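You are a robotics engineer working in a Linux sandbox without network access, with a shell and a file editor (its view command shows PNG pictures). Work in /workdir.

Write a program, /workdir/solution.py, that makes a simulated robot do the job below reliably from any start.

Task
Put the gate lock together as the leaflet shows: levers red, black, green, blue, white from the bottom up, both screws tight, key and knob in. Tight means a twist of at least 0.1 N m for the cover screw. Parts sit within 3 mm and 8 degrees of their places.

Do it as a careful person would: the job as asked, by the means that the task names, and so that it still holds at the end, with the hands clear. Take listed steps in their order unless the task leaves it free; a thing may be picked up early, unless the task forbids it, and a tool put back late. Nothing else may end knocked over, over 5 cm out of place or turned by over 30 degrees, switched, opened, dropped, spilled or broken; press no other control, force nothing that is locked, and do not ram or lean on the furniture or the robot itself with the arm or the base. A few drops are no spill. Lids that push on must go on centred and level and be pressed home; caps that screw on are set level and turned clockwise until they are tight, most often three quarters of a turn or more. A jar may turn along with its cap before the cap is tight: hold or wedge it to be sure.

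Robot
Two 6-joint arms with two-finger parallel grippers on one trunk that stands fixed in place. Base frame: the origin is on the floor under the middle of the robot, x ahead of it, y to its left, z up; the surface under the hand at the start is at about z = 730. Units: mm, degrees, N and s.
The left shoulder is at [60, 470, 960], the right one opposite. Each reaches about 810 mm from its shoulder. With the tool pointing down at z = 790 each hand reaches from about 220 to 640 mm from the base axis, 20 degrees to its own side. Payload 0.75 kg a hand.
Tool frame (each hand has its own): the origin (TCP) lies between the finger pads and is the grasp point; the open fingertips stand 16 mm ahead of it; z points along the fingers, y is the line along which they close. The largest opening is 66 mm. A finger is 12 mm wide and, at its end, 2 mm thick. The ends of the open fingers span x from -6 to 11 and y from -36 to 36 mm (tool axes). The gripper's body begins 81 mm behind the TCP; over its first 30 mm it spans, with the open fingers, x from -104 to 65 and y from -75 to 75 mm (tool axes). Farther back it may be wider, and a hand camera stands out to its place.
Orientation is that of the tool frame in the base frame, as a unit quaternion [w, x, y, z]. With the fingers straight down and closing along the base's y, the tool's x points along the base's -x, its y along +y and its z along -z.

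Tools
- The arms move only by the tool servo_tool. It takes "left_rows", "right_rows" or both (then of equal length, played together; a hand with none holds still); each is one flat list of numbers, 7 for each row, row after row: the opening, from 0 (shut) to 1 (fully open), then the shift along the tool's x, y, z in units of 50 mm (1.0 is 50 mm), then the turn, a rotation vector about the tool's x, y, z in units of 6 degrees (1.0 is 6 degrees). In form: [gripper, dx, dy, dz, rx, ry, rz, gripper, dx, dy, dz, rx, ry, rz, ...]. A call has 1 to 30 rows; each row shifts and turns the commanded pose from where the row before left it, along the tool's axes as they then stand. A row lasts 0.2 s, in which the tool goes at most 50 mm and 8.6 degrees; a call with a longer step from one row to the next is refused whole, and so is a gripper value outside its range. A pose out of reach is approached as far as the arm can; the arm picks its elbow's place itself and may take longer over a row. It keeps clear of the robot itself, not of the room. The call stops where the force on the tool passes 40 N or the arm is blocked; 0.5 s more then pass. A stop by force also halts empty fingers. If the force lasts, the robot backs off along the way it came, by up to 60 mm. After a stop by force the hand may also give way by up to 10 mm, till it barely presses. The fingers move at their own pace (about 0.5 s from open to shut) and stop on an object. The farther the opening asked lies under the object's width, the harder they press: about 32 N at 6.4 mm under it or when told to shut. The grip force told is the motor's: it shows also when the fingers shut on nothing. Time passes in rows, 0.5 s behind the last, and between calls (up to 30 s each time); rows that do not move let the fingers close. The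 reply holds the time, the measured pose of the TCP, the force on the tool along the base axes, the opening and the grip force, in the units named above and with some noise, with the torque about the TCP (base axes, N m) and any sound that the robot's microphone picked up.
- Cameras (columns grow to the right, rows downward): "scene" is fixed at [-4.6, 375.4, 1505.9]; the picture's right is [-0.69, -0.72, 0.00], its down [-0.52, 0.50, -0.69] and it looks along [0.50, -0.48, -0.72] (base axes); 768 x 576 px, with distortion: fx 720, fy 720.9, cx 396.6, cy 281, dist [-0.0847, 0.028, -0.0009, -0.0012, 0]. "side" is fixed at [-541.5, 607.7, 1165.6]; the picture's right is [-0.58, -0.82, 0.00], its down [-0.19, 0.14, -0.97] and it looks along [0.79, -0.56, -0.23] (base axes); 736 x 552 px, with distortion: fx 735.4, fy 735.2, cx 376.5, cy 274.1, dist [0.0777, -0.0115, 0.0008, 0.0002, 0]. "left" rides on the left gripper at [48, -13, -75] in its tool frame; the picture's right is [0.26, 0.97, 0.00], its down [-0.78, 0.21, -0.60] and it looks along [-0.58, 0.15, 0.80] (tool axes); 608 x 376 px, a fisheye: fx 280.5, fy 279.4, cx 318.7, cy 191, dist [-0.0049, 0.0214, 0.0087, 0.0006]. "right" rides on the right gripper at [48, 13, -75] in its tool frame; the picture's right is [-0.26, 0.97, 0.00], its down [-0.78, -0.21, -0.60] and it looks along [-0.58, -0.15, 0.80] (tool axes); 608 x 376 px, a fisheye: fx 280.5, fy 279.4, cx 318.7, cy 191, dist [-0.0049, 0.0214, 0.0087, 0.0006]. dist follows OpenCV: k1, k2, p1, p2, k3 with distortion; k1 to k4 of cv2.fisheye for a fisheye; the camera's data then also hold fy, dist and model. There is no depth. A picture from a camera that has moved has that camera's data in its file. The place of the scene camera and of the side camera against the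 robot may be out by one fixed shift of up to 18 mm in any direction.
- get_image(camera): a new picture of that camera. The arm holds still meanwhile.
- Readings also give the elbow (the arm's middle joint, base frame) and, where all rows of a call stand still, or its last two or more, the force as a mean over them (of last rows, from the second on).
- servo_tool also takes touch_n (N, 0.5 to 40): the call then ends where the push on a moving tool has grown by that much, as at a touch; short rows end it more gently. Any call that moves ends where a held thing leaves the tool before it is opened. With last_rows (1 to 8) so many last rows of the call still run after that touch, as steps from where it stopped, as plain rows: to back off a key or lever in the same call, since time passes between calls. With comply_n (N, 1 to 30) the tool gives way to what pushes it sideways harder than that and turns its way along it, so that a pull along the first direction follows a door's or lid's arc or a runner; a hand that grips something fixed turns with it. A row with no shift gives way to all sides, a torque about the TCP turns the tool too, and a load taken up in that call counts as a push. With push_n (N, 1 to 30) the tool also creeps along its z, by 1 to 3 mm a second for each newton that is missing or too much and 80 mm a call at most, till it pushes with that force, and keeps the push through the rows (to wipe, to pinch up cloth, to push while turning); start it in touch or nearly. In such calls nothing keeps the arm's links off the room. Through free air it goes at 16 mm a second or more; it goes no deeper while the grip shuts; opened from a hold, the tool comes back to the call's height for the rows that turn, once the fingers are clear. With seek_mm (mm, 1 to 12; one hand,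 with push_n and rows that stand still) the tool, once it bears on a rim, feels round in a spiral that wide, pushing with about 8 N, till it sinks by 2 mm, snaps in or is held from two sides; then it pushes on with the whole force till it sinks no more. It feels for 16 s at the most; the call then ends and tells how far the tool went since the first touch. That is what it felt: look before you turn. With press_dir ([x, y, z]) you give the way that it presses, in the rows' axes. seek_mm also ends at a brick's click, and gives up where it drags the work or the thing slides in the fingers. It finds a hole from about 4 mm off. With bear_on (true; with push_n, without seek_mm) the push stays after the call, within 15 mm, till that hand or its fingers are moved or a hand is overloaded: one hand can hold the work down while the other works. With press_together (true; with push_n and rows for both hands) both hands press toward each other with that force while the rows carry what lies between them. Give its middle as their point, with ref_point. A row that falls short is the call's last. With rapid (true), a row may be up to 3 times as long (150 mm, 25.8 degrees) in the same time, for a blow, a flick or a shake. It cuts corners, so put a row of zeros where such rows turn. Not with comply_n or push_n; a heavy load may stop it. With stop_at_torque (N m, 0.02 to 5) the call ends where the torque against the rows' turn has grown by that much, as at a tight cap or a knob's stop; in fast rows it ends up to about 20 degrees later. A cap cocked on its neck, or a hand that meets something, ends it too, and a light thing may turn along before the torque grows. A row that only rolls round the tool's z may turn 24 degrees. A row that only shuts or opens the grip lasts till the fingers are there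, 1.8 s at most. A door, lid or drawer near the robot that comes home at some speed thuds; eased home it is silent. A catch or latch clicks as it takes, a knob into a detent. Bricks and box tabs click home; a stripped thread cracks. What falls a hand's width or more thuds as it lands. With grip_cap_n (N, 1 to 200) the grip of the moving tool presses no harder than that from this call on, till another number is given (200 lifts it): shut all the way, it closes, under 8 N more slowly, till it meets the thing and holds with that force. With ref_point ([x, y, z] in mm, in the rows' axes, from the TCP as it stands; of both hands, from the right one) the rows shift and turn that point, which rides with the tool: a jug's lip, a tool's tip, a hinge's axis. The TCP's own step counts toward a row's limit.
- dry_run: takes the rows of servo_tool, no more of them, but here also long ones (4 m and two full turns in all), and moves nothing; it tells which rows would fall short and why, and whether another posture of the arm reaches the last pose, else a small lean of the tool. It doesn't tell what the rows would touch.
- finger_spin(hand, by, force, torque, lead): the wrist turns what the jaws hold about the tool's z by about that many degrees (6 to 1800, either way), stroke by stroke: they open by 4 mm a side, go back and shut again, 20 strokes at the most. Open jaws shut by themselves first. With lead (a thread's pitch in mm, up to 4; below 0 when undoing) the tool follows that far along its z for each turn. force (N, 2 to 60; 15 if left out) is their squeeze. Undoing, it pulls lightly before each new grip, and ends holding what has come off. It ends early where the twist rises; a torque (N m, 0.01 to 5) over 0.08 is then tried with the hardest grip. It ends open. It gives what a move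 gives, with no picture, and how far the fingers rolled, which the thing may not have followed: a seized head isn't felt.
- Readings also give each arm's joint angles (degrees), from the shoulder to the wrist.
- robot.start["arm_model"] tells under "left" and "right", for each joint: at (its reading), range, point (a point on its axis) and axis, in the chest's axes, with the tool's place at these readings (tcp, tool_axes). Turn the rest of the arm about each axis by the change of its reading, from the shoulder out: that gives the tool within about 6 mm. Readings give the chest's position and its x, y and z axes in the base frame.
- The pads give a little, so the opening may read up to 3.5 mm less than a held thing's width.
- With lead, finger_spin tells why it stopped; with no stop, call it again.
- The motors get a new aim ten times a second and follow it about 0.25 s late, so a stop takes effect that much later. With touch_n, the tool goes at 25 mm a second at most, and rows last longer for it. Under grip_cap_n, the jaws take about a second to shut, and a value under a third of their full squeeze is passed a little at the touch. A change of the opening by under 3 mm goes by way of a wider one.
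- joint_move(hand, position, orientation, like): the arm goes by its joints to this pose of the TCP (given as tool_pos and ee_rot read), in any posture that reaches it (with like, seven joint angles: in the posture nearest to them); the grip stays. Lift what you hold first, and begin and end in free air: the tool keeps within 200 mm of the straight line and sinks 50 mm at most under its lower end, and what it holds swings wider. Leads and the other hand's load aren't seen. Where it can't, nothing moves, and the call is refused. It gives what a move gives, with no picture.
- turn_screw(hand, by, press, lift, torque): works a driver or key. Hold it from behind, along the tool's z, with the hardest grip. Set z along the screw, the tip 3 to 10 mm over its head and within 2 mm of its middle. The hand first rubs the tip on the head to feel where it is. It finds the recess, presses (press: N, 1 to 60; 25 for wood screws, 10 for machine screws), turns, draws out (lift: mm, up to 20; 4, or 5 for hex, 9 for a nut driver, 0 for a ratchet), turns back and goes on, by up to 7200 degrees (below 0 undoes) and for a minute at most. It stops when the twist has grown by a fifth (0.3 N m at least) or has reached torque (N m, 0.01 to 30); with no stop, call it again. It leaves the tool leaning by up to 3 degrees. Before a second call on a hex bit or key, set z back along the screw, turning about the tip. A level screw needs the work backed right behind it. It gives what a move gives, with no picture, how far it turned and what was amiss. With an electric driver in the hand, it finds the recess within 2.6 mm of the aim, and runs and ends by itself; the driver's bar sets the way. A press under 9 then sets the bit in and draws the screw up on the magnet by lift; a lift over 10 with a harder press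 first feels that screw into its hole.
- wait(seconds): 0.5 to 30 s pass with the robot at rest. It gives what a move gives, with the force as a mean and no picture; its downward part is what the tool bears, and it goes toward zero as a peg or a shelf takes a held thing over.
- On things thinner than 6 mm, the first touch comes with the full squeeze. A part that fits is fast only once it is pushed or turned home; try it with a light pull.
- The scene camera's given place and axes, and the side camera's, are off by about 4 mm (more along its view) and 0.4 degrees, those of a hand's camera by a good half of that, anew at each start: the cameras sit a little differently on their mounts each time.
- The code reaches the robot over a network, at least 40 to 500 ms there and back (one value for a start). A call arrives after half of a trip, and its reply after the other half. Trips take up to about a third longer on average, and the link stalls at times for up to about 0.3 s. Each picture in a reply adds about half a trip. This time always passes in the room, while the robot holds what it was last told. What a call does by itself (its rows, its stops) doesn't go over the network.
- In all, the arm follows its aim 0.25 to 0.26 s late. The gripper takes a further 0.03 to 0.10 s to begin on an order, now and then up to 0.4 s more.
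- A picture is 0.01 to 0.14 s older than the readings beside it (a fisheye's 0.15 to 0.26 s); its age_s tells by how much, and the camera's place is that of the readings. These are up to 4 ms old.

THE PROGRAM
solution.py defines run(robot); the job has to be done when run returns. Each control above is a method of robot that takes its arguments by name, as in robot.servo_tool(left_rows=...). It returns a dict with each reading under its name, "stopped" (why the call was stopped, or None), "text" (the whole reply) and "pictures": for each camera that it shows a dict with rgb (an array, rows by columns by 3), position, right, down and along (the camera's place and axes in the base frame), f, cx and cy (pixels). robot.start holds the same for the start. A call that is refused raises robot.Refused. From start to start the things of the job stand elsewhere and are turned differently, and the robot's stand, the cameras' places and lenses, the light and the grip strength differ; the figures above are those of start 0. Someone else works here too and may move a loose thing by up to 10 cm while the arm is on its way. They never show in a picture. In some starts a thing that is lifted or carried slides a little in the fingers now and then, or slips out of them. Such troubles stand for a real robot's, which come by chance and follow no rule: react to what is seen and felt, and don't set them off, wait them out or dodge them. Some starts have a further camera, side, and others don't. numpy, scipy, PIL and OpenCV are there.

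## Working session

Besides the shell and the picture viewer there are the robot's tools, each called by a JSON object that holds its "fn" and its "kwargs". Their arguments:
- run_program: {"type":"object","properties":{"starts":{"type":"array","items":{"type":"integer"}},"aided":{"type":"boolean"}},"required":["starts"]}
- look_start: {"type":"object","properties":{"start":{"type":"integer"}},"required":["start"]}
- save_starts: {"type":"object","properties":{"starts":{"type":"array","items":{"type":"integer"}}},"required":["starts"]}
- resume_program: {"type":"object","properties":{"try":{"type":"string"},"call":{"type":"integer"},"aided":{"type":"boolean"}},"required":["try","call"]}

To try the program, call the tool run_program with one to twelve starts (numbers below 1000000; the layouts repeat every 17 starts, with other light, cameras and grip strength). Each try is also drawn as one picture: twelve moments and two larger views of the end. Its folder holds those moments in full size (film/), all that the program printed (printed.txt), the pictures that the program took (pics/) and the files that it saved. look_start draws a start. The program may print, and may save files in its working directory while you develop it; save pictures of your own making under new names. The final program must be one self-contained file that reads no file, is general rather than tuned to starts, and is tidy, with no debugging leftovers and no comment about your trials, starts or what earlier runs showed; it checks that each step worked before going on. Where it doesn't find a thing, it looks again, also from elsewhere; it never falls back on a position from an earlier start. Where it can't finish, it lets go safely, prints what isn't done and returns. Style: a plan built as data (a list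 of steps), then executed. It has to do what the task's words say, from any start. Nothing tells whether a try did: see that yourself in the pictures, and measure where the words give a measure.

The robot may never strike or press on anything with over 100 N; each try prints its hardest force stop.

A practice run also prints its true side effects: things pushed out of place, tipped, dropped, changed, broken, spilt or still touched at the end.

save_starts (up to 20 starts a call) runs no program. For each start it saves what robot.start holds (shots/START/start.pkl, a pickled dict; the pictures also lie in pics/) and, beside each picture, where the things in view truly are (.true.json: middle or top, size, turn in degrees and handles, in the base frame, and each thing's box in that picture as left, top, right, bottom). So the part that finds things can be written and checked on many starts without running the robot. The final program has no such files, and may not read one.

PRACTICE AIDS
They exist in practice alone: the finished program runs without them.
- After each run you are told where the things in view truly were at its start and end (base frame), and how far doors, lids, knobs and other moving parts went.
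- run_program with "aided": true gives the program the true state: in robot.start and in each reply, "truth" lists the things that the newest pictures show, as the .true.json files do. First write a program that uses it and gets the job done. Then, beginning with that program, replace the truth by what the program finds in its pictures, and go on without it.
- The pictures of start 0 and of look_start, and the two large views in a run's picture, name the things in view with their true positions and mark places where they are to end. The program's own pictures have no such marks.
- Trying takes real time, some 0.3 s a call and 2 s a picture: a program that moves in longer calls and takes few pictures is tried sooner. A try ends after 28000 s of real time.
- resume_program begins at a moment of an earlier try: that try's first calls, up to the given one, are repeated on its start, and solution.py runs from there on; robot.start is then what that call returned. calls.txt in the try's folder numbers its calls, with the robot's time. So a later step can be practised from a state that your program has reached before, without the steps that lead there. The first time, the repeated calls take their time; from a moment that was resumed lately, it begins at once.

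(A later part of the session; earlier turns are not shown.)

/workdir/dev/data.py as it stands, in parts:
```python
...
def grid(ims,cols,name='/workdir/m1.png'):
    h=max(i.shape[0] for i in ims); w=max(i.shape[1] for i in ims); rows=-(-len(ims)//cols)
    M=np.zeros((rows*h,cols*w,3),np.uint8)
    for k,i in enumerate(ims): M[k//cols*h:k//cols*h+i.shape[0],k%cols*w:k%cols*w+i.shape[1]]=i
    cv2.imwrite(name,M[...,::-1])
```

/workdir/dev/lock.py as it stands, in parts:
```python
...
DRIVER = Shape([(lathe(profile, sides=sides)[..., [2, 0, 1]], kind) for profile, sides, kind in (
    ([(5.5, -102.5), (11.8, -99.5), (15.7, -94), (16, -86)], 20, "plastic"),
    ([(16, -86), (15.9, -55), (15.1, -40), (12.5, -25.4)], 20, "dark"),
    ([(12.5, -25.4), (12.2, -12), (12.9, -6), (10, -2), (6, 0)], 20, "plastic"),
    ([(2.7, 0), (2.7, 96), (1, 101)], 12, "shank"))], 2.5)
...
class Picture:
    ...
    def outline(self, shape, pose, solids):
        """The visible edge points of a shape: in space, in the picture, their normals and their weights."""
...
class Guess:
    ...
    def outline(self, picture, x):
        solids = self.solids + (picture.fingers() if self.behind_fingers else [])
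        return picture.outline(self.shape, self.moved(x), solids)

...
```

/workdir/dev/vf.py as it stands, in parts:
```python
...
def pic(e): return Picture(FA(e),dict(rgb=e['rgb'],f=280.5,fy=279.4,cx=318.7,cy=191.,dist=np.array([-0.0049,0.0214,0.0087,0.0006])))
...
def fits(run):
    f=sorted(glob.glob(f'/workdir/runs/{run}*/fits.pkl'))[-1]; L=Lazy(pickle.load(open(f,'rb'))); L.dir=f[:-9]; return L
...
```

View /workdir/m1.png

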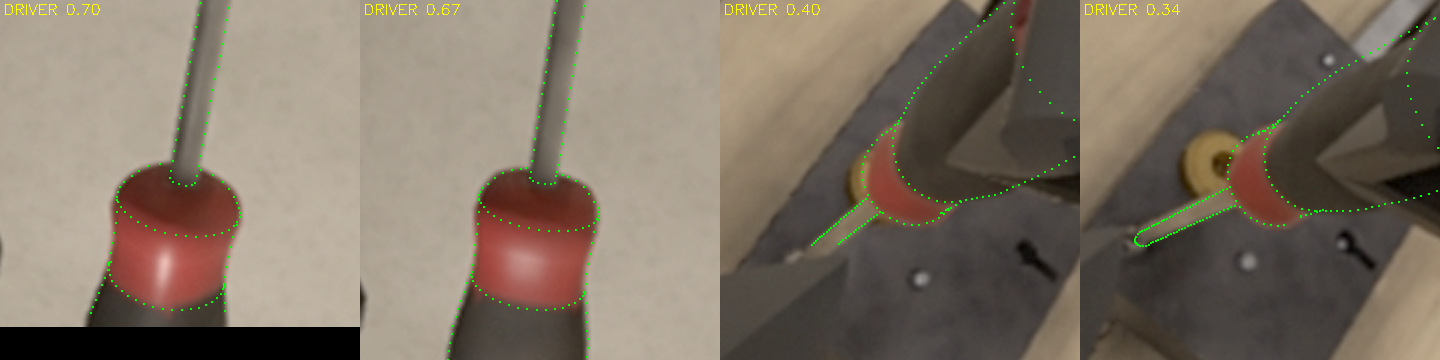

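```bash
cd /workdir; cat src/25_models.py src/60_parts.py; cat dev/harness.py
```

```text
# The origin of each model lies in its bottom face. The case's x points to the end with the gaps.

CASE = Shape([
    (box(-85, 85, -60, -56, 0, 29), "dark"), (box(-85, 85, 56, 60, 0, 29), "dark"),
    (box(-85, -81, -56, 56, 0, 29), "dark"), (box(-81, 85, -56, 56, 0, 4), "dark"),
    (box(81, 85, -56, -16, 4, 29), "dark"), (box(81, 85, 12, 35, 4, 29), "dark"),
    (box(81, 85, 54.6, 56, 4, 29), "dark"),
    (rod(-68, 43, 7.6, 4, 29), "dark"), (rod(-68, 43, 2.6, 12, 29, 12), "pit"),
    (rod(66, -43, 7.6, 4, 29), "dark"), (rod(66, -43, 2.6, 12, 29, 12), "pit"),
    (lathe([(3.9, 4), (3.9, 35), (2.7, 37)], -40, -2), "dark"), (rod(2, -36, 1.9, 4, 27, 12), "dark"),
    (lathe([(3, 4), (3, 34.5), (1.8, 36.5)], 66, 23, 12), "dark"),
    (rod(-18, 32, 13.6, 4, 8.2, 24), "dark"), (rod(-18, 32, 10.4, 4, 8.2, 24), "pit"),
    (box(-48, -44.7, 24.4, 55.5, 4, 14), "dark"), (box(10.5, 30, 41.7, 44.8, 4, 14), "dark")], 2.5)

BOLT = Shape([
    (box(22.2, 77.4, -12.5, 12.5, 0, 24.1), "steel"), (box(-78, 22.2, -11.6, 11.6, 0, 3.3), "steel"),
    (box(-74.4, -47.4, -5, 5, 0, 3.3), "hole"), (box(-20.6, -15.6, -2.8, 2.8, 3.3, 23.5), "steel")])

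LATCH = Shape([
    (prism([(30.4, 0), (72, 0), (72, 4), (57.6, 23.9), (30.4, 23.9)], -8.75, 8.75)[..., [0, 2, 1]], "steel"),
    (box(-72.2, 30.4, 2, 9.2, 0, 11.2), "steel"), (box(-72.2, -64.3, -21.4, 2, 0, 17), "steel")])

RING = Shape([(rod(0, 0, 9.2, 0, 8.6, 20), "brass"), (rod(0, 0, 2.75, 0, 8.6, 12), "hole")], 1.0)

FOLLOWER = Shape([
    (rod(0, 0, 10.2, 0, 24.2, 24), "brass"), (box(-4.3, 4.3, -4.3, 4.3, 0, 24.2), "hole"),
    (box(-16.05, -8.4, -10.95, 10.95, 5.75, 16.45), "brass")], 1.2)

KEYHOLE = np.r_[np.roll(circle(2, -36.3, 6.1, 12), 2, 0)[:-1], [(-1.1, -54.5), (5.1, -54.5)]]
COVER = Shape([
    (box(-85, 85, -60, 60, 0, 2.6), "dark"), (lathe([(16, 2.6), (16, 9.3), (13.1, 12.7)], -18, 32, 24), "brass"),
    (rod(-18, 32, 6.05, 0, 12.7), "hole"), (prism(KEYHOLE, 0, 2.6), "hole"),
    (rod(-68, 43, 3.4, 0, 2.6, 12), "hole"), (rod(66, -43, 3.4, 0, 2.6, 12), "hole"),
    (rod(-40, -2, 4.55, 0, 2.6, 12), "hole"), (rod(66, 23, 3.7, 0, 2.6, 12), "hole")])

SCREW = Shape([
    (lathe([(1.9, 0), (2.75, 1), (2.75, 20)], sides=12), "steel"),
    (lathe([(5.4, 20), (5.4, 22), (5.05, 23), (4.3, 23.7), (3, 24)]), "steel")], 0.8)

KEY = Shape([
    (rod(0, 68, 17.85, -2.9, 2.9, 24)[..., [2, 0, 1]], "steel"),
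    (rod(0, 68, 13.2, -2.9, 2.9, 24)[..., [2, 0, 1]], "hole"),
    (rod(0, 0, 4.7, 0, 52.3), "steel"), (box(-1.75, 1.75, -16.2, -4.1, 0.8, 15), "steel")], 1.5)

KNOB = Shape([
    (box(-3.7, 3.7, -3.7, 3.7, -0.6, 31), "steel"), (rod(0, 0, 10.8, 31, 37, 20), "brass"), (rod(0, 0, 8, 37, 44), "brass"),
    (lathe([(11, 44), (17, 47), (20.9, 51), (23, 57), (22.2, 62), (19, 68), (10, 71.5), (2, 72.5)], sides=24), "brass")],
    1.5)

DRIVER = Shape([(lathe(profile, sides=sides)[..., [2, 0, 1]], kind) for profile, sides, kind in (
    ([(5.5, -102.5), (11.8, -99.5), (15.7, -94), (16, -86)], 20, "plastic"),
    ([(16, -86), (15.9, -55), (15.1, -40), (12.5, -25.4)], 20, "dark"),
    ([(12.5, -25.4), (12.2, -12), (12.9, -6), (10, -2), (6, 0)], 20, "plastic"),
    ([(2.7, 0), (2.7, 96), (1, 101)], 12, "shank"))], 2.5)
DRIVER_TIP = np.array([101.0, 0, 0])
DRIVER_REST = shift(z=12) @ turn("y", 4.6)

TRUNK = Shape([(box(-100, 183, -650, 650, 600, 836), "dark")], 200)
KEY_BLOCK = Shape([(box(-100, 100, -27, 27, 0, 30), "wood")], 3)
KEY_IN_BLOCK = shift(-50, 0, 6)


def lever(colour, belly, gate):
    """The origin lies in the pivot hole; the belly and the gate in the window differ by colour."""
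    low, high = gate - 3.6, gate + 3.6
    body = [(-11, -15), (22.3, -15), (34.1, -15 - belly), (50.1, -15 - belly), (61.5, -15), (66, -15), (66, 15),
            (-11, 15)]
    window = [(30.1, -11.6), (38, -11.6), (38, low), (48.1, low), (48.1, -11.6), (56, -11.6), (56, 5.7),
              (48.1, 5.7), (48.1, high), (38, high), (38, 5.7), (30.1, 5.7)]
    top = 3.6
    return Shape([(prism(body, 0, top), "brass"), (rod(0, 0, 4.6, 0, top), "hole"), (prism(window, 0, top), "hole"),
                  (box(8.1, 25.9, -15, 15, top, top + 0.05), colour)], 1.5)


def finger_pieces(side, grow=0.0):
    """One finger, its tip on the tool's middle plane: a wedge, a knuckle and a base."""
    g = grow
    wedge = np.array([[(22.8 + g, 7.3 - g, -57), (23.3 + g, 32.8 + g, -57), (-21.6 - g, 32.8 + g, -57),
                       (-27.6 - g, 7.3 - g, -57)],
                      [(8.8 + g, -g, 16 + g), (8.8 + g, 1.5 + g, 16 + g), (-1.2 - g, 1.5 + g, 16 + g),
                       (-1.2 - g, -g, 16 + g)]])
    knuckle = rod(18.8, -49.9, 8.8 + g, 7.3 - g, 25.7 + g, 20)[..., [0, 2, 1]]
    window = np.array([[(2.5, 1.75 + y, -1.6), (11, 6.1 + y, -45), (-13.3, 6.1 + y, -45)] for y in (0.01, -0.01)])
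    pieces = [(wedge, "dark"), (knuckle, "dark"), (box(-22, 23, 7, 34, -90, -57), "dark"), (window, "line")]
    return [(rings * (1, side, 1), kind) for rings, kind in pieces]


FINGERS = {side: Shape(finger_pieces(side), 1.5) for side in (-1, 1)}
FINGER_SHADOWS = {side: Shape(finger_pieces(side, 1.0)[:3], 50) for side in (-1, 1)}


def finger_shadows(tool, width):
    return [(FINGER_SHADOWS[side], tool @ shift(y=side * width / 2)) for side in (-1, 1)]


def finger_pair(width):
    """The edges of both fingers that stand out well in the hand's own picture."""
    shape = Shape([(rings + (0, side * width / 2, 0), kind) for side in (-1, 1) for rings, kind in finger_pieces(side)],
                  1.5)
    x, z = shape.points[:, 0], shape.points[:, 2]
    shape.lengths = shape.lengths * ((z > -36) | ((z > -50) & (x < -15)) | ((z > -57) & (x > 24)))
    return shape


# ---------------------------------------------------------------- parts and how to hold them

ANY_TURN = tuple(range(0, 360, 15))
LEANS = (-20, -10, 0, 7, 14, 21, 28, 35, 42, 49, 56)


@dataclass(eq=False)
class Grasp:
    pose: np.ndarray    # of the tool, in the part's axes
    width: float
    cost: float = 0
    leeway: float = 0   # how much of the usual margins may be given up


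def grasps(point, width, azimuths=(0, 180), leans=LEANS, depth=0, floor=0.0, best=5, cost=0):
    """Fingertips at a depth past a point of the part; at azimuth 0 they close along y and lean toward x."""
    x, y, z = point
    return [Grasp(shift(x, y, max(z, floor + 5 * abs(math.sin(math.radians(lean))))) @ turn("z", azimuth)
                  @ turn("y", -lean) @ DOWN @ shift(z=depth) @ inv(FINGERTIP), width,
                  cost + (abs(lean - best) / 25) ** 3)
            for azimuth in azimuths for lean in leans]


@dataclass(eq=False)
class Thing:
    name: str
    shape: Shape
    grasps: list = field(default_factory=list)
    turns: tuple = (0,)             # turns about its z that leave it the same
    rests: tuple = (frame(),)       # how it may stand on the table or on its stand
    wobble: tuple = 0               # how far from such a rest it may be
    nearly_round: bool = False      # its turn shows only from close by
    plainness: float = 1.0          # how well its edges show, against those of other things
    mass: float = 0.0
    centre: tuple = (0, 0, 0)       # of its mass
    stand: object = None            # the thing that it may stick in
    holder: object = None           # the arm or the thing that carries it
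    local: np.ndarray = None        # its pose on the holder, else in the base frame
    landmark: Landmark = None
    last_seen: np.ndarray = None    # where it was when it was lost
    misses: list = field(default_factory=list)      # the poses where a close look didn't bear it out
    home: np.ndarray = None         # where it was found
    turned: float = 0               # how far it was screwed in
    fitted: list = field(default_factory=list)      # the parts that were seated in it

    @property
    def pose(self):
        """None while it isn't known."""
        if self.holder is None:
            return self.local
        carrier = self.holder.pose
        return None if carrier is None else carrier @ self.local

    def put(self, pose, holder=None):
        self.holder = holder
        self.local = pose if holder is None else inv(holder.pose) @ pose

    def lose(self):
        if self.pose is not None:
            self.last_seen = apply(self.pose, self.shape.middle)
        self.holder = self.local = self.landmark = None

    def pieces(self, pose):
        """The corners and the kind of each of its pieces, and of those of the parts in it."""
        return ([(apply(pose, rings.reshape(-1, 3)), kind) for rings, kind in self.shape.pieces]
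                + [piece for part in self.fitted for piece in part.pieces(pose @ part.local)])

    def carries(self, other):
        return other is self or isinstance(other.holder, Thing) and self.carries(other.holder)

    def distance(self, a, b):
        return np.linalg.norm((apply(a, self.shape.middle) - apply(b, self.shape.middle))[:2])

    def ruled_out(self, pose):
        return sum(self.distance(pose, miss) < 10 for miss in self.misses) > 1

    def alike(self, a, b):
        """Whether two poses differ by less than a fit can make up for."""
        points = self.shape.corners
        return any(np.abs(apply(a, points) - apply(b @ turn("z", degrees), points)).max() < 8 + self.shape.radius / 8
                   for degrees in self.turns)

    def payload(self, in_hand):
        return self.mass, apply(in_hand, self.centre)


DRIVER_BY_NECK = [Grasp(turn("x", roll) @ grasp.pose, grasp.width, grasp.cost) for roll in range(0, 360, 30)
                  for grasp in grasps((-16, 0, 0), 24.8, leans=(-20, 0, 20), depth=12, floor=-5, best=0)]
DRIVER_FROM_BEHIND = [Grasp(shift(-68) @ turn("x", roll) @ turn("y", 90), 32) for roll in range(0, 360, 30)]
LEVERS = {"red": (5.9, -2), "black": (1.4, -7), "green": (4.4, -4), "blue": (2.8, -8), "white": (7.3, -3)}


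def lock_parts():
    """Everything that is looked for, the most striking first."""
    wall_grasps = [grasp for x in (-40, -20, 20, 40) for y in (-58, 58)
                   for grasp in grasps((x, y, 19), 4, leans=LEANS[:7])]
    lever_grasps = (grasps((12, 0, -1), 30, floor=-0.8)
                    + grasps((9.5, -3, 0), 41.1, (90, 270), LEANS[:-3], floor=-0.8, cost=2))
    key_grasps = grasps((0, 0, 68), 5.8, (90, 270), depth=-9, best=15) + grasps((0, 0, 68), 35.7, depth=4, cost=3)
    on_stand, block = (shift(z=14), frame()), Thing("key block", KEY_BLOCK, turns=(0, 180))
    return [
        Thing("case", CASE, wall_grasps),
        *(Thing(colour + " lever", lever(colour, *form), lever_grasps, rests=on_stand, mass=0.05, centre=(25, 0, 2))
          for colour, form in LEVERS.items()),
        Thing("cover", COVER, grasps((-18, 32, 4.5), 32, (210, 30), LEANS[:7], floor=3.4), rests=on_stand,
              wobble=(0, 0, 4, 4, 4, 0), mass=0.45),
        Thing("bolt", BOLT, grasps((27.5, 0, 17), 25), mass=0.33, centre=(35, 0, 10)),
        Thing("latch", LATCH, grasps((37, 0, 17), 17.5), mass=0.2, centre=(17, 0, 9)),
        Thing("knob", KNOB, grasps((0, 0, 57), 46, range(0, 90, 15), depth=5, best=28), (0, 90, 180, 270),
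              wobble=(0, 0, 4, 3, 3, 0), nearly_round=True, mass=0.3, centre=(0, 0, 55)),
        Thing("screwdriver", DRIVER, grasps((-66, 0, 0), 32, leans=range(-35, 36, 7), depth=12, best=0),
              rests=(DRIVER_REST,), wobble=(0, 0, 1, 0, 1, 0), plainness=0.7, mass=0.1, centre=(-30, 0, 0)),
        block,
        Thing("key", KEY, key_grasps, rests=(), wobble=(0, 0, 1, 2, 2, 0), mass=0.05, centre=(0, 0, 40), stand=block),
        Thing("follower", FOLLOWER, grasps((0, 0, 19), 20.4, ANY_TURN), nearly_round=True, mass=0.06),
        Thing("ring", RING, grasps((0, 0, 4), 18.4, (0,), floor=1.5), ANY_TURN),
        *(Thing(name, SCREW, grasps((0, 0, 21.5), 11, (0,), depth=6, best=10), ANY_TURN, plainness=0.6)
          for name in ("first screw", "second screw"))]


@functools.cache
def hand_points(width):
    """Points on the fingers and the gripper's body, for clearances."""
    tip, root = finger_pieces(1)[0][0][::-1]
    outline = [np.r_[ring, (ring + np.roll(ring, 1, 0))[1::2] / 2] for ring in (tip, root)]
    finger = np.concatenate([outline[0] + (outline[1] - outline[0]) * d / 73
                             for d in (0, 3, 6, 9, 12, 16, 20, 25, 31, 38, 48, 60, 73)]) + (0, width / 2, 0)
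    rail = itertools.product((-24, 24), range(-75, 76, 15), (-78,))
    cameras = [(x, y, z) for x, z in ((40, -80), (55, -73), (66, -85), (-45, -88), (-75, -108), (-112, -98))
               for y in (-26, -13, 0, 13, 26)]
    wrist = itertools.product((-30, 30), (-30, 0, 30), (-110, -140, -170, -200))
    return np.r_[finger, finger * (1, -1, 1), [*rail, *cameras, *wrist]]
import pickle, sys, types, time, os, io, traceback
np.set_printoptions(precision=2,suppress=True,linewidth=200)
LOG=[]; STATE={'calls':0}
_m=types.ModuleType('solmod'); sys.modules['solmod']=_m
for _k,_v in list(globals().items()):
    if isinstance(_v,type) and _v.__module__==__name__:
        _v.__module__='solmod'; setattr(_m,_k,_v)
DBG=open('dbg.txt','w'); PICS=open('fitpics.bin','wb')
def dbg(*a): print(*a,file=DBG,flush=True)
T0=time.time(); LIMIT=40
class Timeout(BaseException): pass
class Proxy:
    def __init__(s,r): s.r=r; s.start=r.start; s.Refused=r.Refused; s.truth={}; s.note(r.start); s.t=r.start.get('time',0)
    def note(s,r):
        t=r.get('truth')
        if t is None: return
        s.last=t['things'] if isinstance(t,dict) else t
        for x in s.last:
            k=x['name']
            if k=='cover screw': k=next(n for n in ('cover screw','cover screw2','x') if n=='x' or n not in s.truth or np.linalg.norm(np.array(s.truth[n]['centre'])-x['centre'])<5)
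            o=s.truth.get(k)
            if o and k!='x' and np.linalg.norm(np.array(o['centre'])-x['centre'])>4 and k not in STATE.get('own',k): dbg('  MOVED',k,o['centre'],x['centre'],o['yaw'],x['yaw'])
            s.truth[k]=x
    def __getattr__(s,n):
        def f(**k):
            if time.time()-T0>60*LIMIT or os.path.exists('/workdir/STOP'): raise Timeout()
            r=getattr(s.r,n)(**k); STATE['calls']+=1; s.t=r.get('time',s.t)
            if n=='get_image': s.note(r)
            if n not in('get_image','servo_tool') or r.get('stopped') or 'sound' in r.get('text',''):
                dbg('  !!',n,STATE['calls'],r.get('stopped'),[l for l in r.get('text','').split('\n') if not l.startswith(('left_','right_','chest','time'))])
            return r
        return f
def shape_name(sh):
    for k,v in globals().items():
        if v is sh: return k
    return next((t.name for t in HANDS.scene.things.values() if t.shape is sh),'?')
def packed(p):
    if not hasattr(p,'jpg'):
        b=cv2.imencode('.png',p.rgb)[1].tobytes(); p.jpg=(PICS.tell(),len(b)); PICS.write(b); PICS.flush()
    return p.jpg
_search=Guess.search
def search(self,pictures,*a,**k):
    if 'keep' in k: return _search(self,pictures,*a,**k)
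    f=_search(self,pictures,*a,**k)
    if len(pictures)==1 and STATE.get('log'):
        p=pictures[0]; n=shape_name(self.shape)
        LOG.append(dict(call=STATE['calls'],name=n,rgb=packed(p),pose=p.pose,tool=p.tool,width=p.width,hand=p.arm.hand,guess=self.pose,pivot=self.pivot,sigma=self.sigma,solids=[(shape_name(a),b) for a,b in self.solids],fit=f.pose,score=f.score))
        dbg(f'   #{len(LOG)-1} c{STATE["calls"]} {n} {f.score:.2f}/{f.support:.0f}',untwist(inv(self.pivot)@f.pose@inv(self.pose)@self.pivot))
    return f
Guess.search=search
def wrap(cls,name,after):
    g=getattr(cls,name)
    def f(self,*a,**k):
        r=g(self,*a,**k); after(self,r,*a,**k); return r
    setattr(cls,name,f)
wrap(Hands,'lower',lambda s,r,arm,goal,*a,**k:dbg('  lower',-arm.offset_to(goal),arm.force))
wrap(Hands,'grope',lambda s,r,arm,goal,left,rad:dbg('  grope',rad,r,round(left,1),-arm.offset_to(goal),arm.force))
wrap(Hands,'approach',lambda s,r,g,goal,hs:dbg('  approach',hs[-1],-g.offset(goal)-hs[-1]*UP,untwist(inv(g.above(goal,hs[-1]))@g.arm.pose)[3:]))
wrap(Insert,'line_up',lambda s,r,h,g,b,goal:dbg('  lineup',-g.offset(goal()),g.arm.force,g.arm.q.round()))
wrap(Insert,'aim',lambda s,r,h,arm,b:dbg('  aim',untwist(inv(s.seat)@inv(b.pose)@arm.held.pose)))
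wrap(Lay,'adjust',lambda s,r,h,g,b,goal:dbg('  adjusted',-g.offset(goal())@b.pose[:3,:3]))
wrap(Hands,'reach_for',lambda s,r,t,m:dbg('  reach',-m.arm.offset_to(t.pose@m.grasp.pose)))
wrap(Planner,'next_move',lambda s,m,t,g:dbg('  move',m and f'{m.arm.hand} lean {angle(m.grasp.pose[:3,2],-UP):.0f} w {m.grasp.width:.0f} cost {m.cost:.1f} {m.final} {m.start[:3,3]} {m.goal[:3,3]}'))
wrap(Arm,'grip',lambda s,r,o,**k:dbg('  grip',s.hand,round(o,1),'->',s.width,s.reply[s.hand+'_finger_force']))
def checkpoint(k):
    sc=HANDS.scene
    def ref(x): return x and (x.hand if isinstance(x,Arm) else x.name)
    st=dict(calls=STATE['calls'],arms={h:{a:v for a,v in vars(x).items() if a not in('robot','held','first_picture')}|{'reply':None} for h,x in HANDS.arms.items()},
        things={n:(ref(t.holder),{a:getattr(t,a) for a in('local','landmark','last_seen','home','turned','misses')}|({'rests':t.rests,'wobble':t.wobble} if n=='cover' else {})) for n,t in sc.things.items()},
        sight=[(a.hand,*r) for a,*r in sc.calibration.sightings],cov=sc.calibration.covariance,lying=getattr(HANDS,'driver_hold',None),extra={a:v for a,v in vars(sc).items() if a not in('arms','things','calibration','pictures')})
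    import gzip; pickle.dump(st,gzip.open(f'ck{k}.pkl','wb',1))
def restore(path):
    import gzip; st=pickle.load(gzip.open(path,'rb')); sc=HANDS.scene; STATE['calls']=st['calls']; HANDS.driver_hold=st.get('lying')
    for h,d in st['arms'].items(): vars(HANDS.arms[h]).update(d)
    for n,(holder,d) in st['things'].items():
        t=sc.things[n]; vars(t).update(d); t.holder=holder and (HANDS.arms.get(holder) or sc.things[holder])
        if holder in('case','cover') and n!='case': sc.things[holder].fitted.append(t)
        if holder in HANDS.arms: HANDS.arms[holder].held=t
    sc.calibration.sightings=[(HANDS.arms[h],*r) for h,*r in st['sight']]; sc.calibration.covariance=st['cov']; vars(sc).update(st['extra'])
def truth_poses(T):
    out={}
    M={'lock case':('case',(0,0)),'dead bolt':('bolt',(0,0)),'bevelled latch':('latch',(0,-6)),'brass ward ring':('ring',(0,0)),
       'brass follower':('follower',(-2.7,0)),'lock cover plate':('cover',(0,0)),'gate key':('key',(0,0)),'brass door knob':('knob',(0,0)),
       'screwdriver':('screwdriver',(0,0)),'cover screw':('first screw',(0,0)),'cover screw2':('second screw',(0,0))}
    for c in LEVERS: M[c+'-marked lock lever']=(c+' lever',(27.5,-LEVERS[c][0]/2))
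    for k,(n,o) in M.items():
        if k in T:
            t=T[k]; z=t['foot_top_z'][0] if n!='cover' else t['centre'][2]-7
            out[n]=shift(*t['centre'][:2],z)@turn('z',t['yaw'])@shift(-o[0],-o[1])
    return out
def begin(robot,resume=None):
    global HANDS,ROBOT
    ROBOT=Proxy(robot)
    if resume: ROBOT.start=pickle.load(open(os.path.dirname(resume)+'/start.pkl','rb'))
    pickle.dump(ROBOT.start,open('start.pkl','wb'))
    HANDS=Hands(ROBOT)
    if resume: restore(resume)
    return HANDS
def finish():
    pickle.dump(LOG,open('fits.pkl','wb')); import resource; print('cpu',round(time.process_time()),'MB',resource.getrusage(resource.RUSAGE_SELF).ru_maxrss//1000)
CALLS=[]
_send=Arm.send
def send(self,aims,rest=0,**o):
    a0,q0,t0=self.aim.copy(),self.q.copy(),self.robot.t
    r=_send(self,aims,rest,**o)
    CALLS.append(dict(call=STATE['calls'],hand=self.hand,aim0=a0,q0=q0,aims=np.array(aims),rest=rest,q=self.q.copy(),t0=t0,t=self.robot.t,force=self.force,held=self.held and self.held.name,stopped=r,pose=self.pose,tag=STATE.get('tag'),lagstate=self.lag.state.copy(),direction=self.direction.copy(),torque=self.reply[self.hand+'_wrist_torque']))
    return r
Arm.send=send
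_finish=finish
def finish(): pickle.dump(CALLS,open('calls.pkl','wb')); _finish()

wrap(Arm,'roll',lambda s,r,d,*a,**k:d>50 and dbg('  roll',d,(r or '')[:60],round(s.twist,3),round(s.q[5]),s.width,s.force,'before',[(x['centre'],x['yaw']) for x in ROBOT.last if x['name'] in('cover screw',) and x['centre'][2]>745]))
wrap(Scene,'see_seated',lambda s,r,t,p,seat:dbg('  seated',t.name,r,untwist(inv(seat)@t.local)))
wrap(Hands,'drag',lambda s,r,arm,step:dbg('  drag',step,arm.pose[:3,3],arm.force))
wrap(Scene,'find',lambda s,r,t,*a:STATE.get('log') and dbg('  find',t.name,r,r and untwist(t.pose)))
wrap(Scene,'see_turn',lambda s,r,t,p,*a:dbg('  turn',round(heading(t.pose))))
def true_seat(step):
    '''true pose of the part against its seat, if the newest picture shows both'''
    name=getattr(step,'part',None); now={}
    for x in getattr(ROBOT,'last',[]): now.setdefault(x['name'],x)
    T=truth_poses(ROBOT.truth)
    if name is None or 'case' not in T: return ''
    if 'screw' in name: return [np.round([*apply(inv(T['case']),x['centre']),x['yaw']],1) for x in ROBOT.last if x['name']=='cover screw' and x['centre'][2]>745]
    if name not in T: return '?'
    return untwist(inv(T['case']@(shift(z=29.4) if step.base=='cover' else frame())@step.seat)@T[name])[[0,1,2,5]].round(1)
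TRUE={'bolt':'dead bolt','latch':'bevelled latch','ring':'brass ward ring','follower':'brass follower','cover':'lock cover plate','key':'gate key','knob':'brass door knob'}
RESUME=None; STEPS=None; FAILS=1; VARIANT=0
def main(robot):
    H=begin(robot,RESUME); fails=0
    for k in STEPS or range(len(PLAN)):
        st=PLAN[k]; checkpoint(k); dbg('STEP',k,st,'call',STATE['calls'],'t',H.robot.t,'wall',round(time.time()-T0)); part=getattr(st,'part','')
        STATE['own']=(TRUE.get(part),part.replace(' lever','-marked lock lever'))
        STATE['log']=k>0; c=STATE['calls']
        try: ok=carry_out(st,H)
        except Exception: ok=False; print(traceback.format_exc()[-600:])
        r=true_seat(st); dbg('  TRUE',k,part,r)
        if not ok:
            print('FAILED',k,'from call',c); fails+=1
            if fails>=FAILS or k in(0,11): break
            carry_out(Withdraw(),H)
    checkpoint(99); print('end',STATE['calls'],H.robot.t)
    carry_out(Withdraw(),H)
_recover=Hands.recover
def recover(s): dbg('  SETBACK',STATE['calls'],sys.exc_info()[1]); _recover(s)
Hands.recover=recover

def run(robot):
    try: main(robot)
    except Setback as e: print('setback',e)
    except Timeout: print('TIMEOUT',STATE['calls'])
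    except Exception: print(traceback.format_exc())
    finish()
```

```bash
cd /workdir; sed -n '/STEP 15/,$p' runs/055_start69/dbg.txt | cut -c1-220 | head -90; cat dev/vf.py
```

```text
STEP 15 tighten the first screw call 169 t 290.2 wall 80
   #24 c170 DRIVER 0.47/282 [ 0.02  0.29  0.32 -0.04 -1.25 -0.18]
   #25 c170 DRIVER 0.47/286 [ 0.    0.27  0.41 -0.06 -1.27 -0.82]
  tip right [[ -0.36   0.4  168.69]
 [  2.54   0.29   1.71]]
  MOVED cross screwdriver [387.0, 7.0, 937.0] [388.0, -15.0, 896.0] 87.0 -57.0
   #26 c174 DRIVER 0.42/254 [-0.43  0.07  0.68 -0.07 -1.47 -0.02]
   #27 c174 DRIVER 0.50/301 [-0.67 -0.05  1.32 -0.21 -1.42  0.38]
   #28 c174 COVER 0.68/489 [ 0.24  2.03  0.06  0.03  0.   -0.3 ]
   #29 c174 COVER 0.68/488 [ 0.22  2.04  0.09  0.03 -0.   -0.3 ]
  approach 4 [-0.62  0.9   0.52] [-0.04  0.23 -0.03]
  approach 4 [1.22 0.38 0.2 ] [0.2  0.04 0.02]
  touch [0.85 0.6  3.37]
  pushed [5.82 2.5  3.1 ] [0.2 0.1 7.1]
  MOVED cross screwdriver [388.0, -15.0, 896.0] [399.0, -15.0, 875.0] -57.0 -161.0
   #30 c184 DRIVER 0.43/247 [-0.57  0.1   0.64  0.12 -2.97  0.03]
   #31 c184 DRIVER 0.45/247 [-0.52  0.23  0.42  0.18 -3.23 -0.27]
   #32 c185 DRIVER 0.70/420 [ 2.62  0.41 -1.31  0.    0.88  0.49]
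  peep 32 [([315.0, -151.0, 761.0], -121.0), ([395.0, -13.0, 761.0], -57.0)] [ -5.53  -0.23 168.82]
  roll 300  0.028 149 31.6 [-0.9 -2.2 -0.8] before [([315.0, -151.0, 761.0], -121.0), ([395.0, -13.0, 761.0], -57.0)]
  rolled 300 0.02837793929269053 [-0.9 -2.2 -0.8] [ 4.17 -1.19 -6.52]
  MOVED cross screwdriver [399.0, -15.0, 875.0] [399.0, -21.0, 866.0] -161.0 -119.0
   #33 c187 DRIVER 0.41/218 [-0.55  0.28 -0.24  1.32 -1.13 -0.04]
   #34 c187 DRIVER 0.40/217 [-0.53  0.22 -0.34  1.48 -1.11 -0.28]
   #35 c188 DRIVER 0.67/419 [ 1.84 -2.81  1.26 -0.    0.76 -0.77]
  peep 35 [([315.0, -151.0, 761.0], -121.0), ([395.0, -13.0, 761.0], -165.0)] [ -9.1   -3.47 168.32]
  MOVED cross screwdriver [399.0, -21.0, 866.0] [395.0, -13.0, 878.0] -119.0 -180.0
   #36 c191 DRIVER 0.41/220 [-0.36  0.06 -0.44  1.7  -1.35  0.1 ]
   #37 c191 DRIVER 0.43/234 [-0.19 -0.02 -0.6   1.99 -1.32  0.18]
  tip right [[ -9.48  -4.72 168.03]
 [  2.36   0.61   1.54]]
  MOVED cross screwdriver [395.0, -13.0, 878.0] [367.0, 55.0, 892.0] -180.0 98.0
   #38 c193 DRIVER 0.49/244 [-0.18  0.05 -0.35  1.06 -2.79  0.03]
   #39 c193 DRIVER 0.49/243 [-0.12  0.04 -0.58  1.24 -2.9  -0.59]
  meet [  46.11   25.51   89.06   48.54   40.93 -135.1 ] [-24.92  36.2   88.47 -68.87  80.45 -84.2 ] [ -11.06   -2.46    0.     20.53 -116.4  -116.4 ]
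  MOVED cross screwdriver [367.0, 55.0, 892.0] [371.0, 53.0, 898.0] 98.0 100.0
   #40 c196 DRIVER 0.58/395 [-3.87 -0.21 -1.56  0.   -0.75 -1.38]
   #41 c196 DRIVER 0.68/464 [-3.81  3.11 -1.03 -0.01 -0.27 -5.19]
  near 35 [  2.42  -0.72 -33.3   -0.15   0.08   0.1 ]
   #42 c198 DRIVER 0.61/441 [ 1.95 -1.96  0.08  0.    0.2   0.12]
   #43 c198 DRIVER 0.61/440 [ 1.9  -2.49  0.03  0.01  0.17  0.57]
  near 8 [ 0.73 -0.79 -7.48  0.04 -0.06  0.18]
   #44 c200 DRIVER 0.52/368 [ 0.36 -2.23  0.25  0.01  0.18 -0.14]
   #45 c200 DRIVER 0.52/368 [ 0.07 -2.97  0.15  0.01 -0.04  1.24]
  near 0 [ 0.4  -1.32 -1.35  0.25  0.15 -0.1 ]
  grip left 0 -> 21.6 28.9
  grip right 50.9 -> 51.2 0.1
   #46 c205 DRIVER 0.54/343 [ 0.96  0.52  0.26  0.17 -0.75  1.01]
   #47 c205 DRIVER 0.53/344 [ 1.74  0.46 -0.16  0.96  0.63  1.23]
  tip left [[-104.61   -1.26  -36.44]
 [  51.43    1.32   23.  ]]
  MOVED cross screwdriver [372.0, 52.0, 897.0] [376.0, 4.0, 935.0] 99.0 124.0
   #48 c207 DRIVER 0.59/379 [ 1.2   0.57  0.18  0.23 -0.14  1.05]
   #49 c207 DRIVER 0.61/394 [ 1.72  0.44 -0.12  0.96  0.69  1.23]
  meet [ -46.58   26.47   87.99  -46.81   40.2  -136.34] [20.87 37.89 74.24 70.27 89.25 -2.6 ] [-68.     0.     0.   127.28   0.   127.28]
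  MOVED cross screwdriver [376.0, 4.0, 935.0] [375.0, 4.0, 939.0] 124.0 119.0
   #50 c209 DRIVER 0.45/159 [-1.04  5.88  0.44  0.    0.3  -2.46]
   #51 c209 DRIVER 0.57/221 [-8.25  0.68  2.45 -0.01  0.62 -7.42]
  near 35 [ -0.46  -0.78 -34.19  -0.07  -0.25   0.13]
   #52 c211 DRIVER 0.53/230 [ 0.91  0.46  0.7   0.01 -0.44 -0.43]
   #53 c211 DRIVER 0.53/229 [ 1.14  0.47  0.7   0.01 -0.53 -0.45]
  near 8 [ 0.98  1.39 -6.35  0.14 -0.2   0.27]
   #54 c213 DRIVER 0.50/259 [ 2.61 -0.36 -0.25 -0.   -0.71 -0.48]
   #55 c213 DRIVER 0.51/264 [ 2.65 -0.36 -0.24 -0.01 -0.74 -0.47]
  near 0 [ 0.21  0.57 -0.55  0.14  0.1  -0.12]
  grip right 0 -> 31.0 29.0
  grip left 41.6 -> 41.5 0.0
   #56 c218 DRIVER 0.46/269 [ 0.33  0.06  0.11  0.43 -0.97  0.02]
   #57 c218 DRIVER 0.46/266 [ 0.32  0.08  0.05  0.46 -1.02  0.24]
  tip right [[ -2.37  -1.09 169.56]
 [  0.59   0.16   2.59]]
  MOVED cross screwdriver [374.0, 5.0, 940.0] [398.0, -14.0, 896.0] 119.0 15.0
   #58 c221 DRIVER 0.45/264 [ 0.07 -0.05  0.2   0.23 -0.7  -0.04]
   #59 c221 DRIVER 0.48/274 [ 0.42  0.14 -0.48  0.75 -1.44  0.15]
   #60 c221 COVER 0.72/513 [ 0.38 -1.87 -0.13 -0.05  0.07  0.32]
   #61 c221 COVER 0.73/516 [ 0.36 -1.93 -0.16 -0.06  0.06  0.24]
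  approach 4 [3.35 0.1  1.79] [ 0.28  0.44 -0.36]
  approach 4 [2.64 0.46 3.59] [0.2  0.46 0.32]
  touch [-0.17  1.87  4.66]
  pushed [0.15 2.05 3.27] [ 0.1 -4.2  7.1]
  MOVED cross screwdriver [398.0, -14.0, 896.0] [400.0, -12.0, 874.0] 15.0 35.0
   #62 c230 DRIVER 0.47/277 [ 0.   -0.05 -0.81 -0.07 -0.47  0.07]
   #63 c230 DRIVER 0.47/263 [ 0.35  0.18 -0.47  0.65 -1.8   0.07]
   #64 c231 DRIVER 0.40/227 [-0.47  2.09  0.05 -0.    0.02  0.05]
  peep 64 [([315.0, -151.0, 761.0], -121.0), ([395.0, -13.0, 761.0], -165.0)] [ -1.36   0.12 168.69]
  !! servo_tool 232 stopped in row 3 (right hand): the torque grew by the amount asked; the commanded pose is now the measured one ["right joints allow a turn about the tool's z of: [300.0, -40.0]", 'stopped in row 3 (ri
  roll 300 stopped in row 3 (right hand): the torque grew by the amount 0.008 -133 31.1 [ 0.1  0.4 -0.3] before [([315.0, -151.0, 761.0], -121.0), ([395.0, -13.0, 761.0], -165.0)]
  rolled 19 0.008081085088975043 [ 0.1  0.4 -0.3] [-3.86  4.46  3.46]
  MOVED cross screwdriver [400.0, -12.0, 874.0] [396.0, -11.0, 874.0] 35.0 -10.0
   #65 c233 DRIVER 0.42/262 [-0.04 -0.14  0.03 -1.07  1.    0.1 ]
"""view logged fits: vf.py run ids [scale] [radius]"""
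from util import *
import sys,lock
TH={t.name:t.shape for t in lock_parts()}
def shp(n): return getattr(lock,n,None) or TH.get(n)
class FA: 
    def __init__(s,e): s.q=np.zeros(6); s.width=e['width']; s.e=e; s.mount=inv(e['tool'])@e['pose']; s.hand=e['hand']
    def true_pose(s,q): return s.e['tool']
def pic(e): return Picture(FA(e),dict(rgb=e['rgb'],f=280.5,fy=279.4,cx=318.7,cy=191.,dist=np.array([-0.0049,0.0214,0.0087,0.0006])))
class Lazy(list):
    dir=None
    def __getitem__(s,i):
        e=list.__getitem__(s,i)
        if isinstance(e['rgb'],tuple):
            f=open(s.dir+'/fitpics.bin','rb'); f.seek(e['rgb'][0]); return dict(e,rgb=cv2.imdecode(np.frombuffer(f.read(e['rgb'][1]),np.uint8),1))
        return e if e['rgb'].ndim==3 else dict(e,rgb=cv2.imdecode(e['rgb'],1))
def fits(run):
    f=sorted(glob.glob(f'/workdir/runs/{run}*/fits.pkl'))[-1]; L=Lazy(pickle.load(open(f,'rb'))); L.dir=f[:-9]; return L
def show(e,scale=1,r=None,guess=False,plain=False):
    p=pic(e); im=cv2.resize(p.rgb,None,fx=scale,fy=scale,interpolation=cv2.INTER_CUBIC); sh=shp(e['name'])
    if p.rgb.mean()<200: im=(255*(im/255.)**0.7).astype(np.uint8)
    sol=[(shp(n),T) for n,T in e['solids'] if shp(n)]+p.fingers()
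    for T,col in ([(e['guess'],(255,0,0))] if guess else [])+([] if plain else [(e['fit'],(0,255,0))]):
        for u in p.outline(sh,T,sol)[1]:
            x,y=np.round((u+.5)*scale-.5).astype(int); im[y:y+1+(scale>2),x:x+1+(scale>2)]=col
    if r:
        x,y=(np.clip(p.project(apply(e['fit'],sh.middle)),0,(607,375))*scale).astype(int); R=int(r*scale)
        im=cv2.copyMakeBorder(im,R,R,R,R,cv2.BORDER_CONSTANT)[y:y+2*R,x:x+2*R].copy()
    cv2.putText(im,f"{e['name']} {e['score']:.2f}",(3,14),0,.5,(255,255,0),1); return im
if __name__=='__main__':
    L=fits(sys.argv[1]); ids=sys.argv[2].split(','); sc=float(sys.argv[3]) if len(sys.argv)>3 else 1; r=int(sys.argv[4]) if len(sys.argv)>4 else None
    ims=[show(L[int(i.strip('pg'))],sc,r,'g' in i,'p' in i) for i in ids]
    grid(ims,min(len(ims),max(1,1830//ims[0].shape[1])))
```

```bash
cd /workdir/dev; python3 vf.py 055_start69 32p,35p,30p,33p 1.5
```

```text
(no output)
```

View /workdir/m1.png

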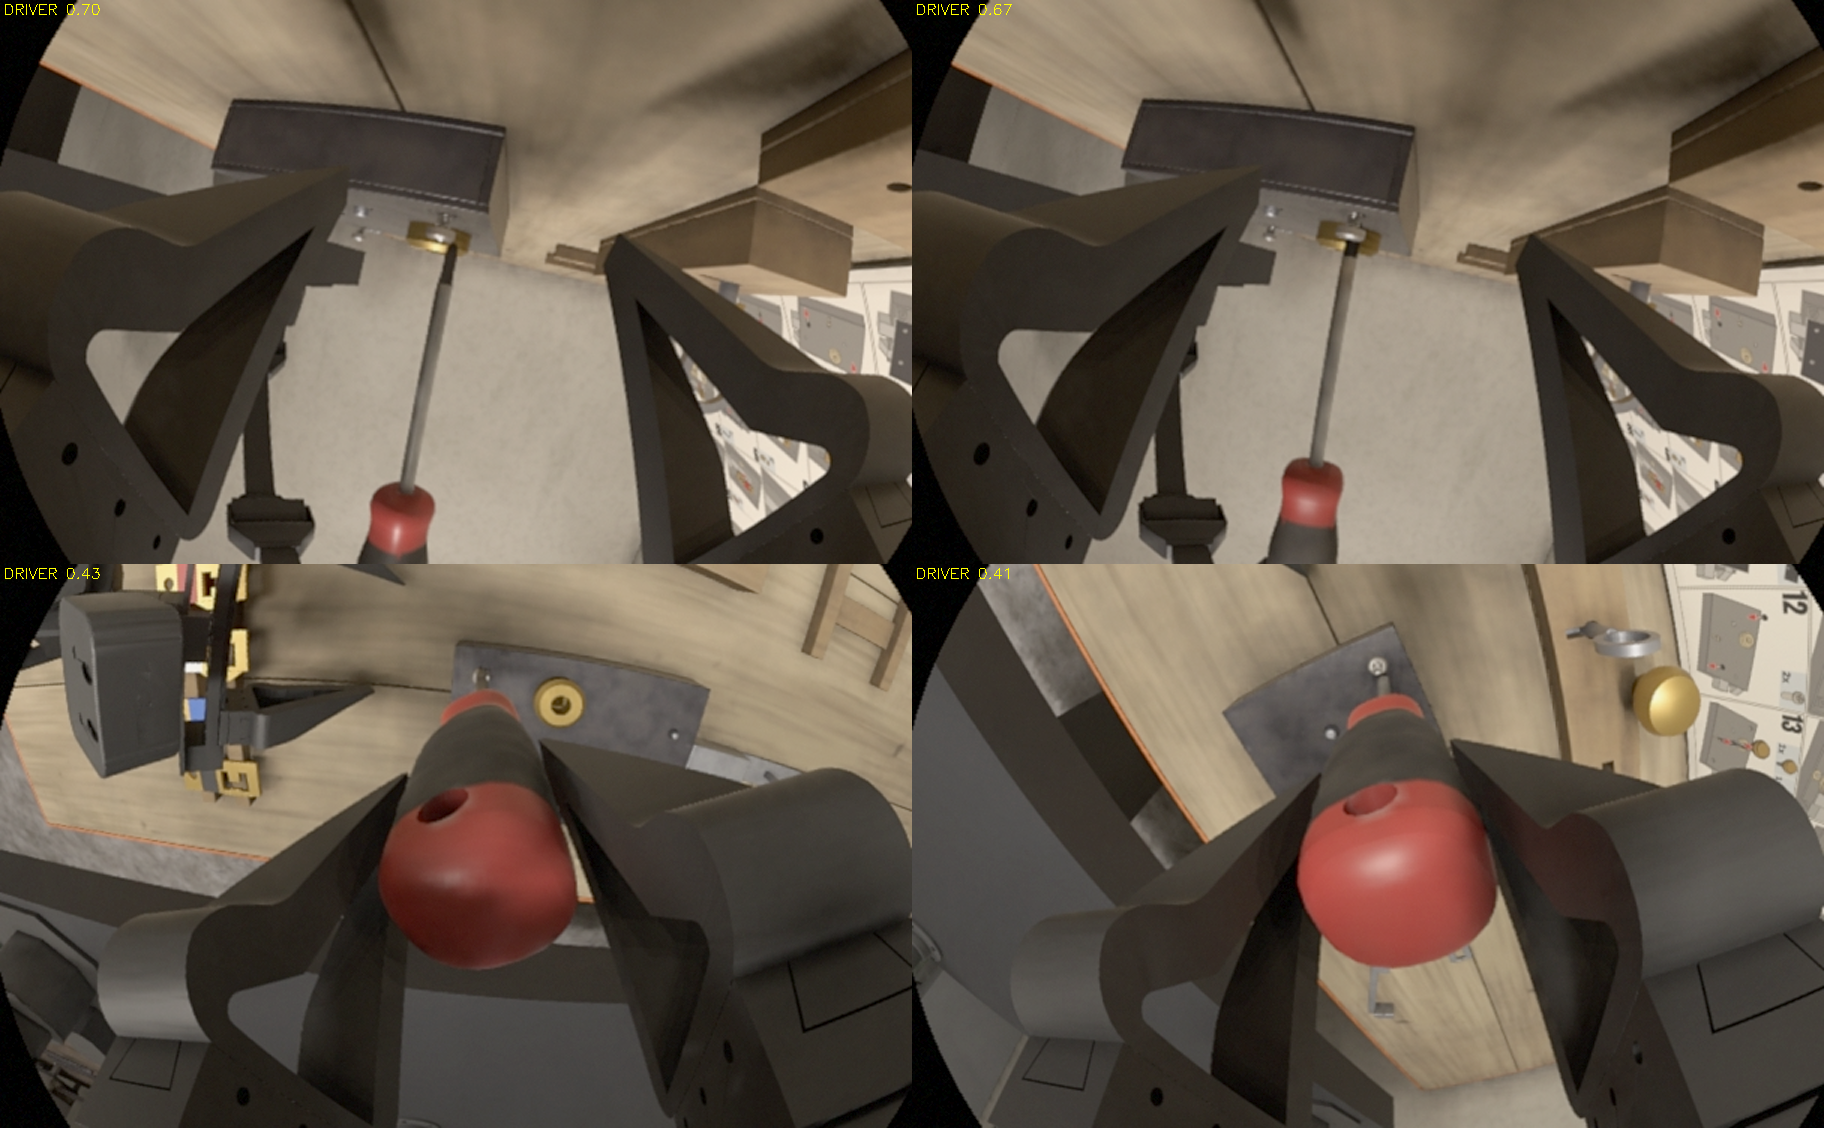

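```bash
cd /workdir/dev; cat > z1.py <<'E'
from vf import *
L=fits('055_start69')
ims=[]
for i,(x,y) in ((32,(298,165)),(35,(294,165)),(30,(322,80)),(33,(312,75))):
    e=L[i]; p=pic(e); S=9; R=28
    im=cv2.resize(p.rgb,None,fx=S,fy=S,interpolation=cv2.INTER_CUBIC); im=(255*(im/255.)**0.7).astype(np.uint8)
    for u in p.outline(DRIVER,e['fit'],[])[1]:
        a,b=np.round((u+.5)*S-.5).astype(int); im[b:b+2,a:a+2]=(0,255,0)
    ims.append(im[(y-R)*S:(y+R)*S,(x-R)*S:(x+R)*S])
grid(ims,2)
E
python3 z1.py
```

```text
(no output)
```

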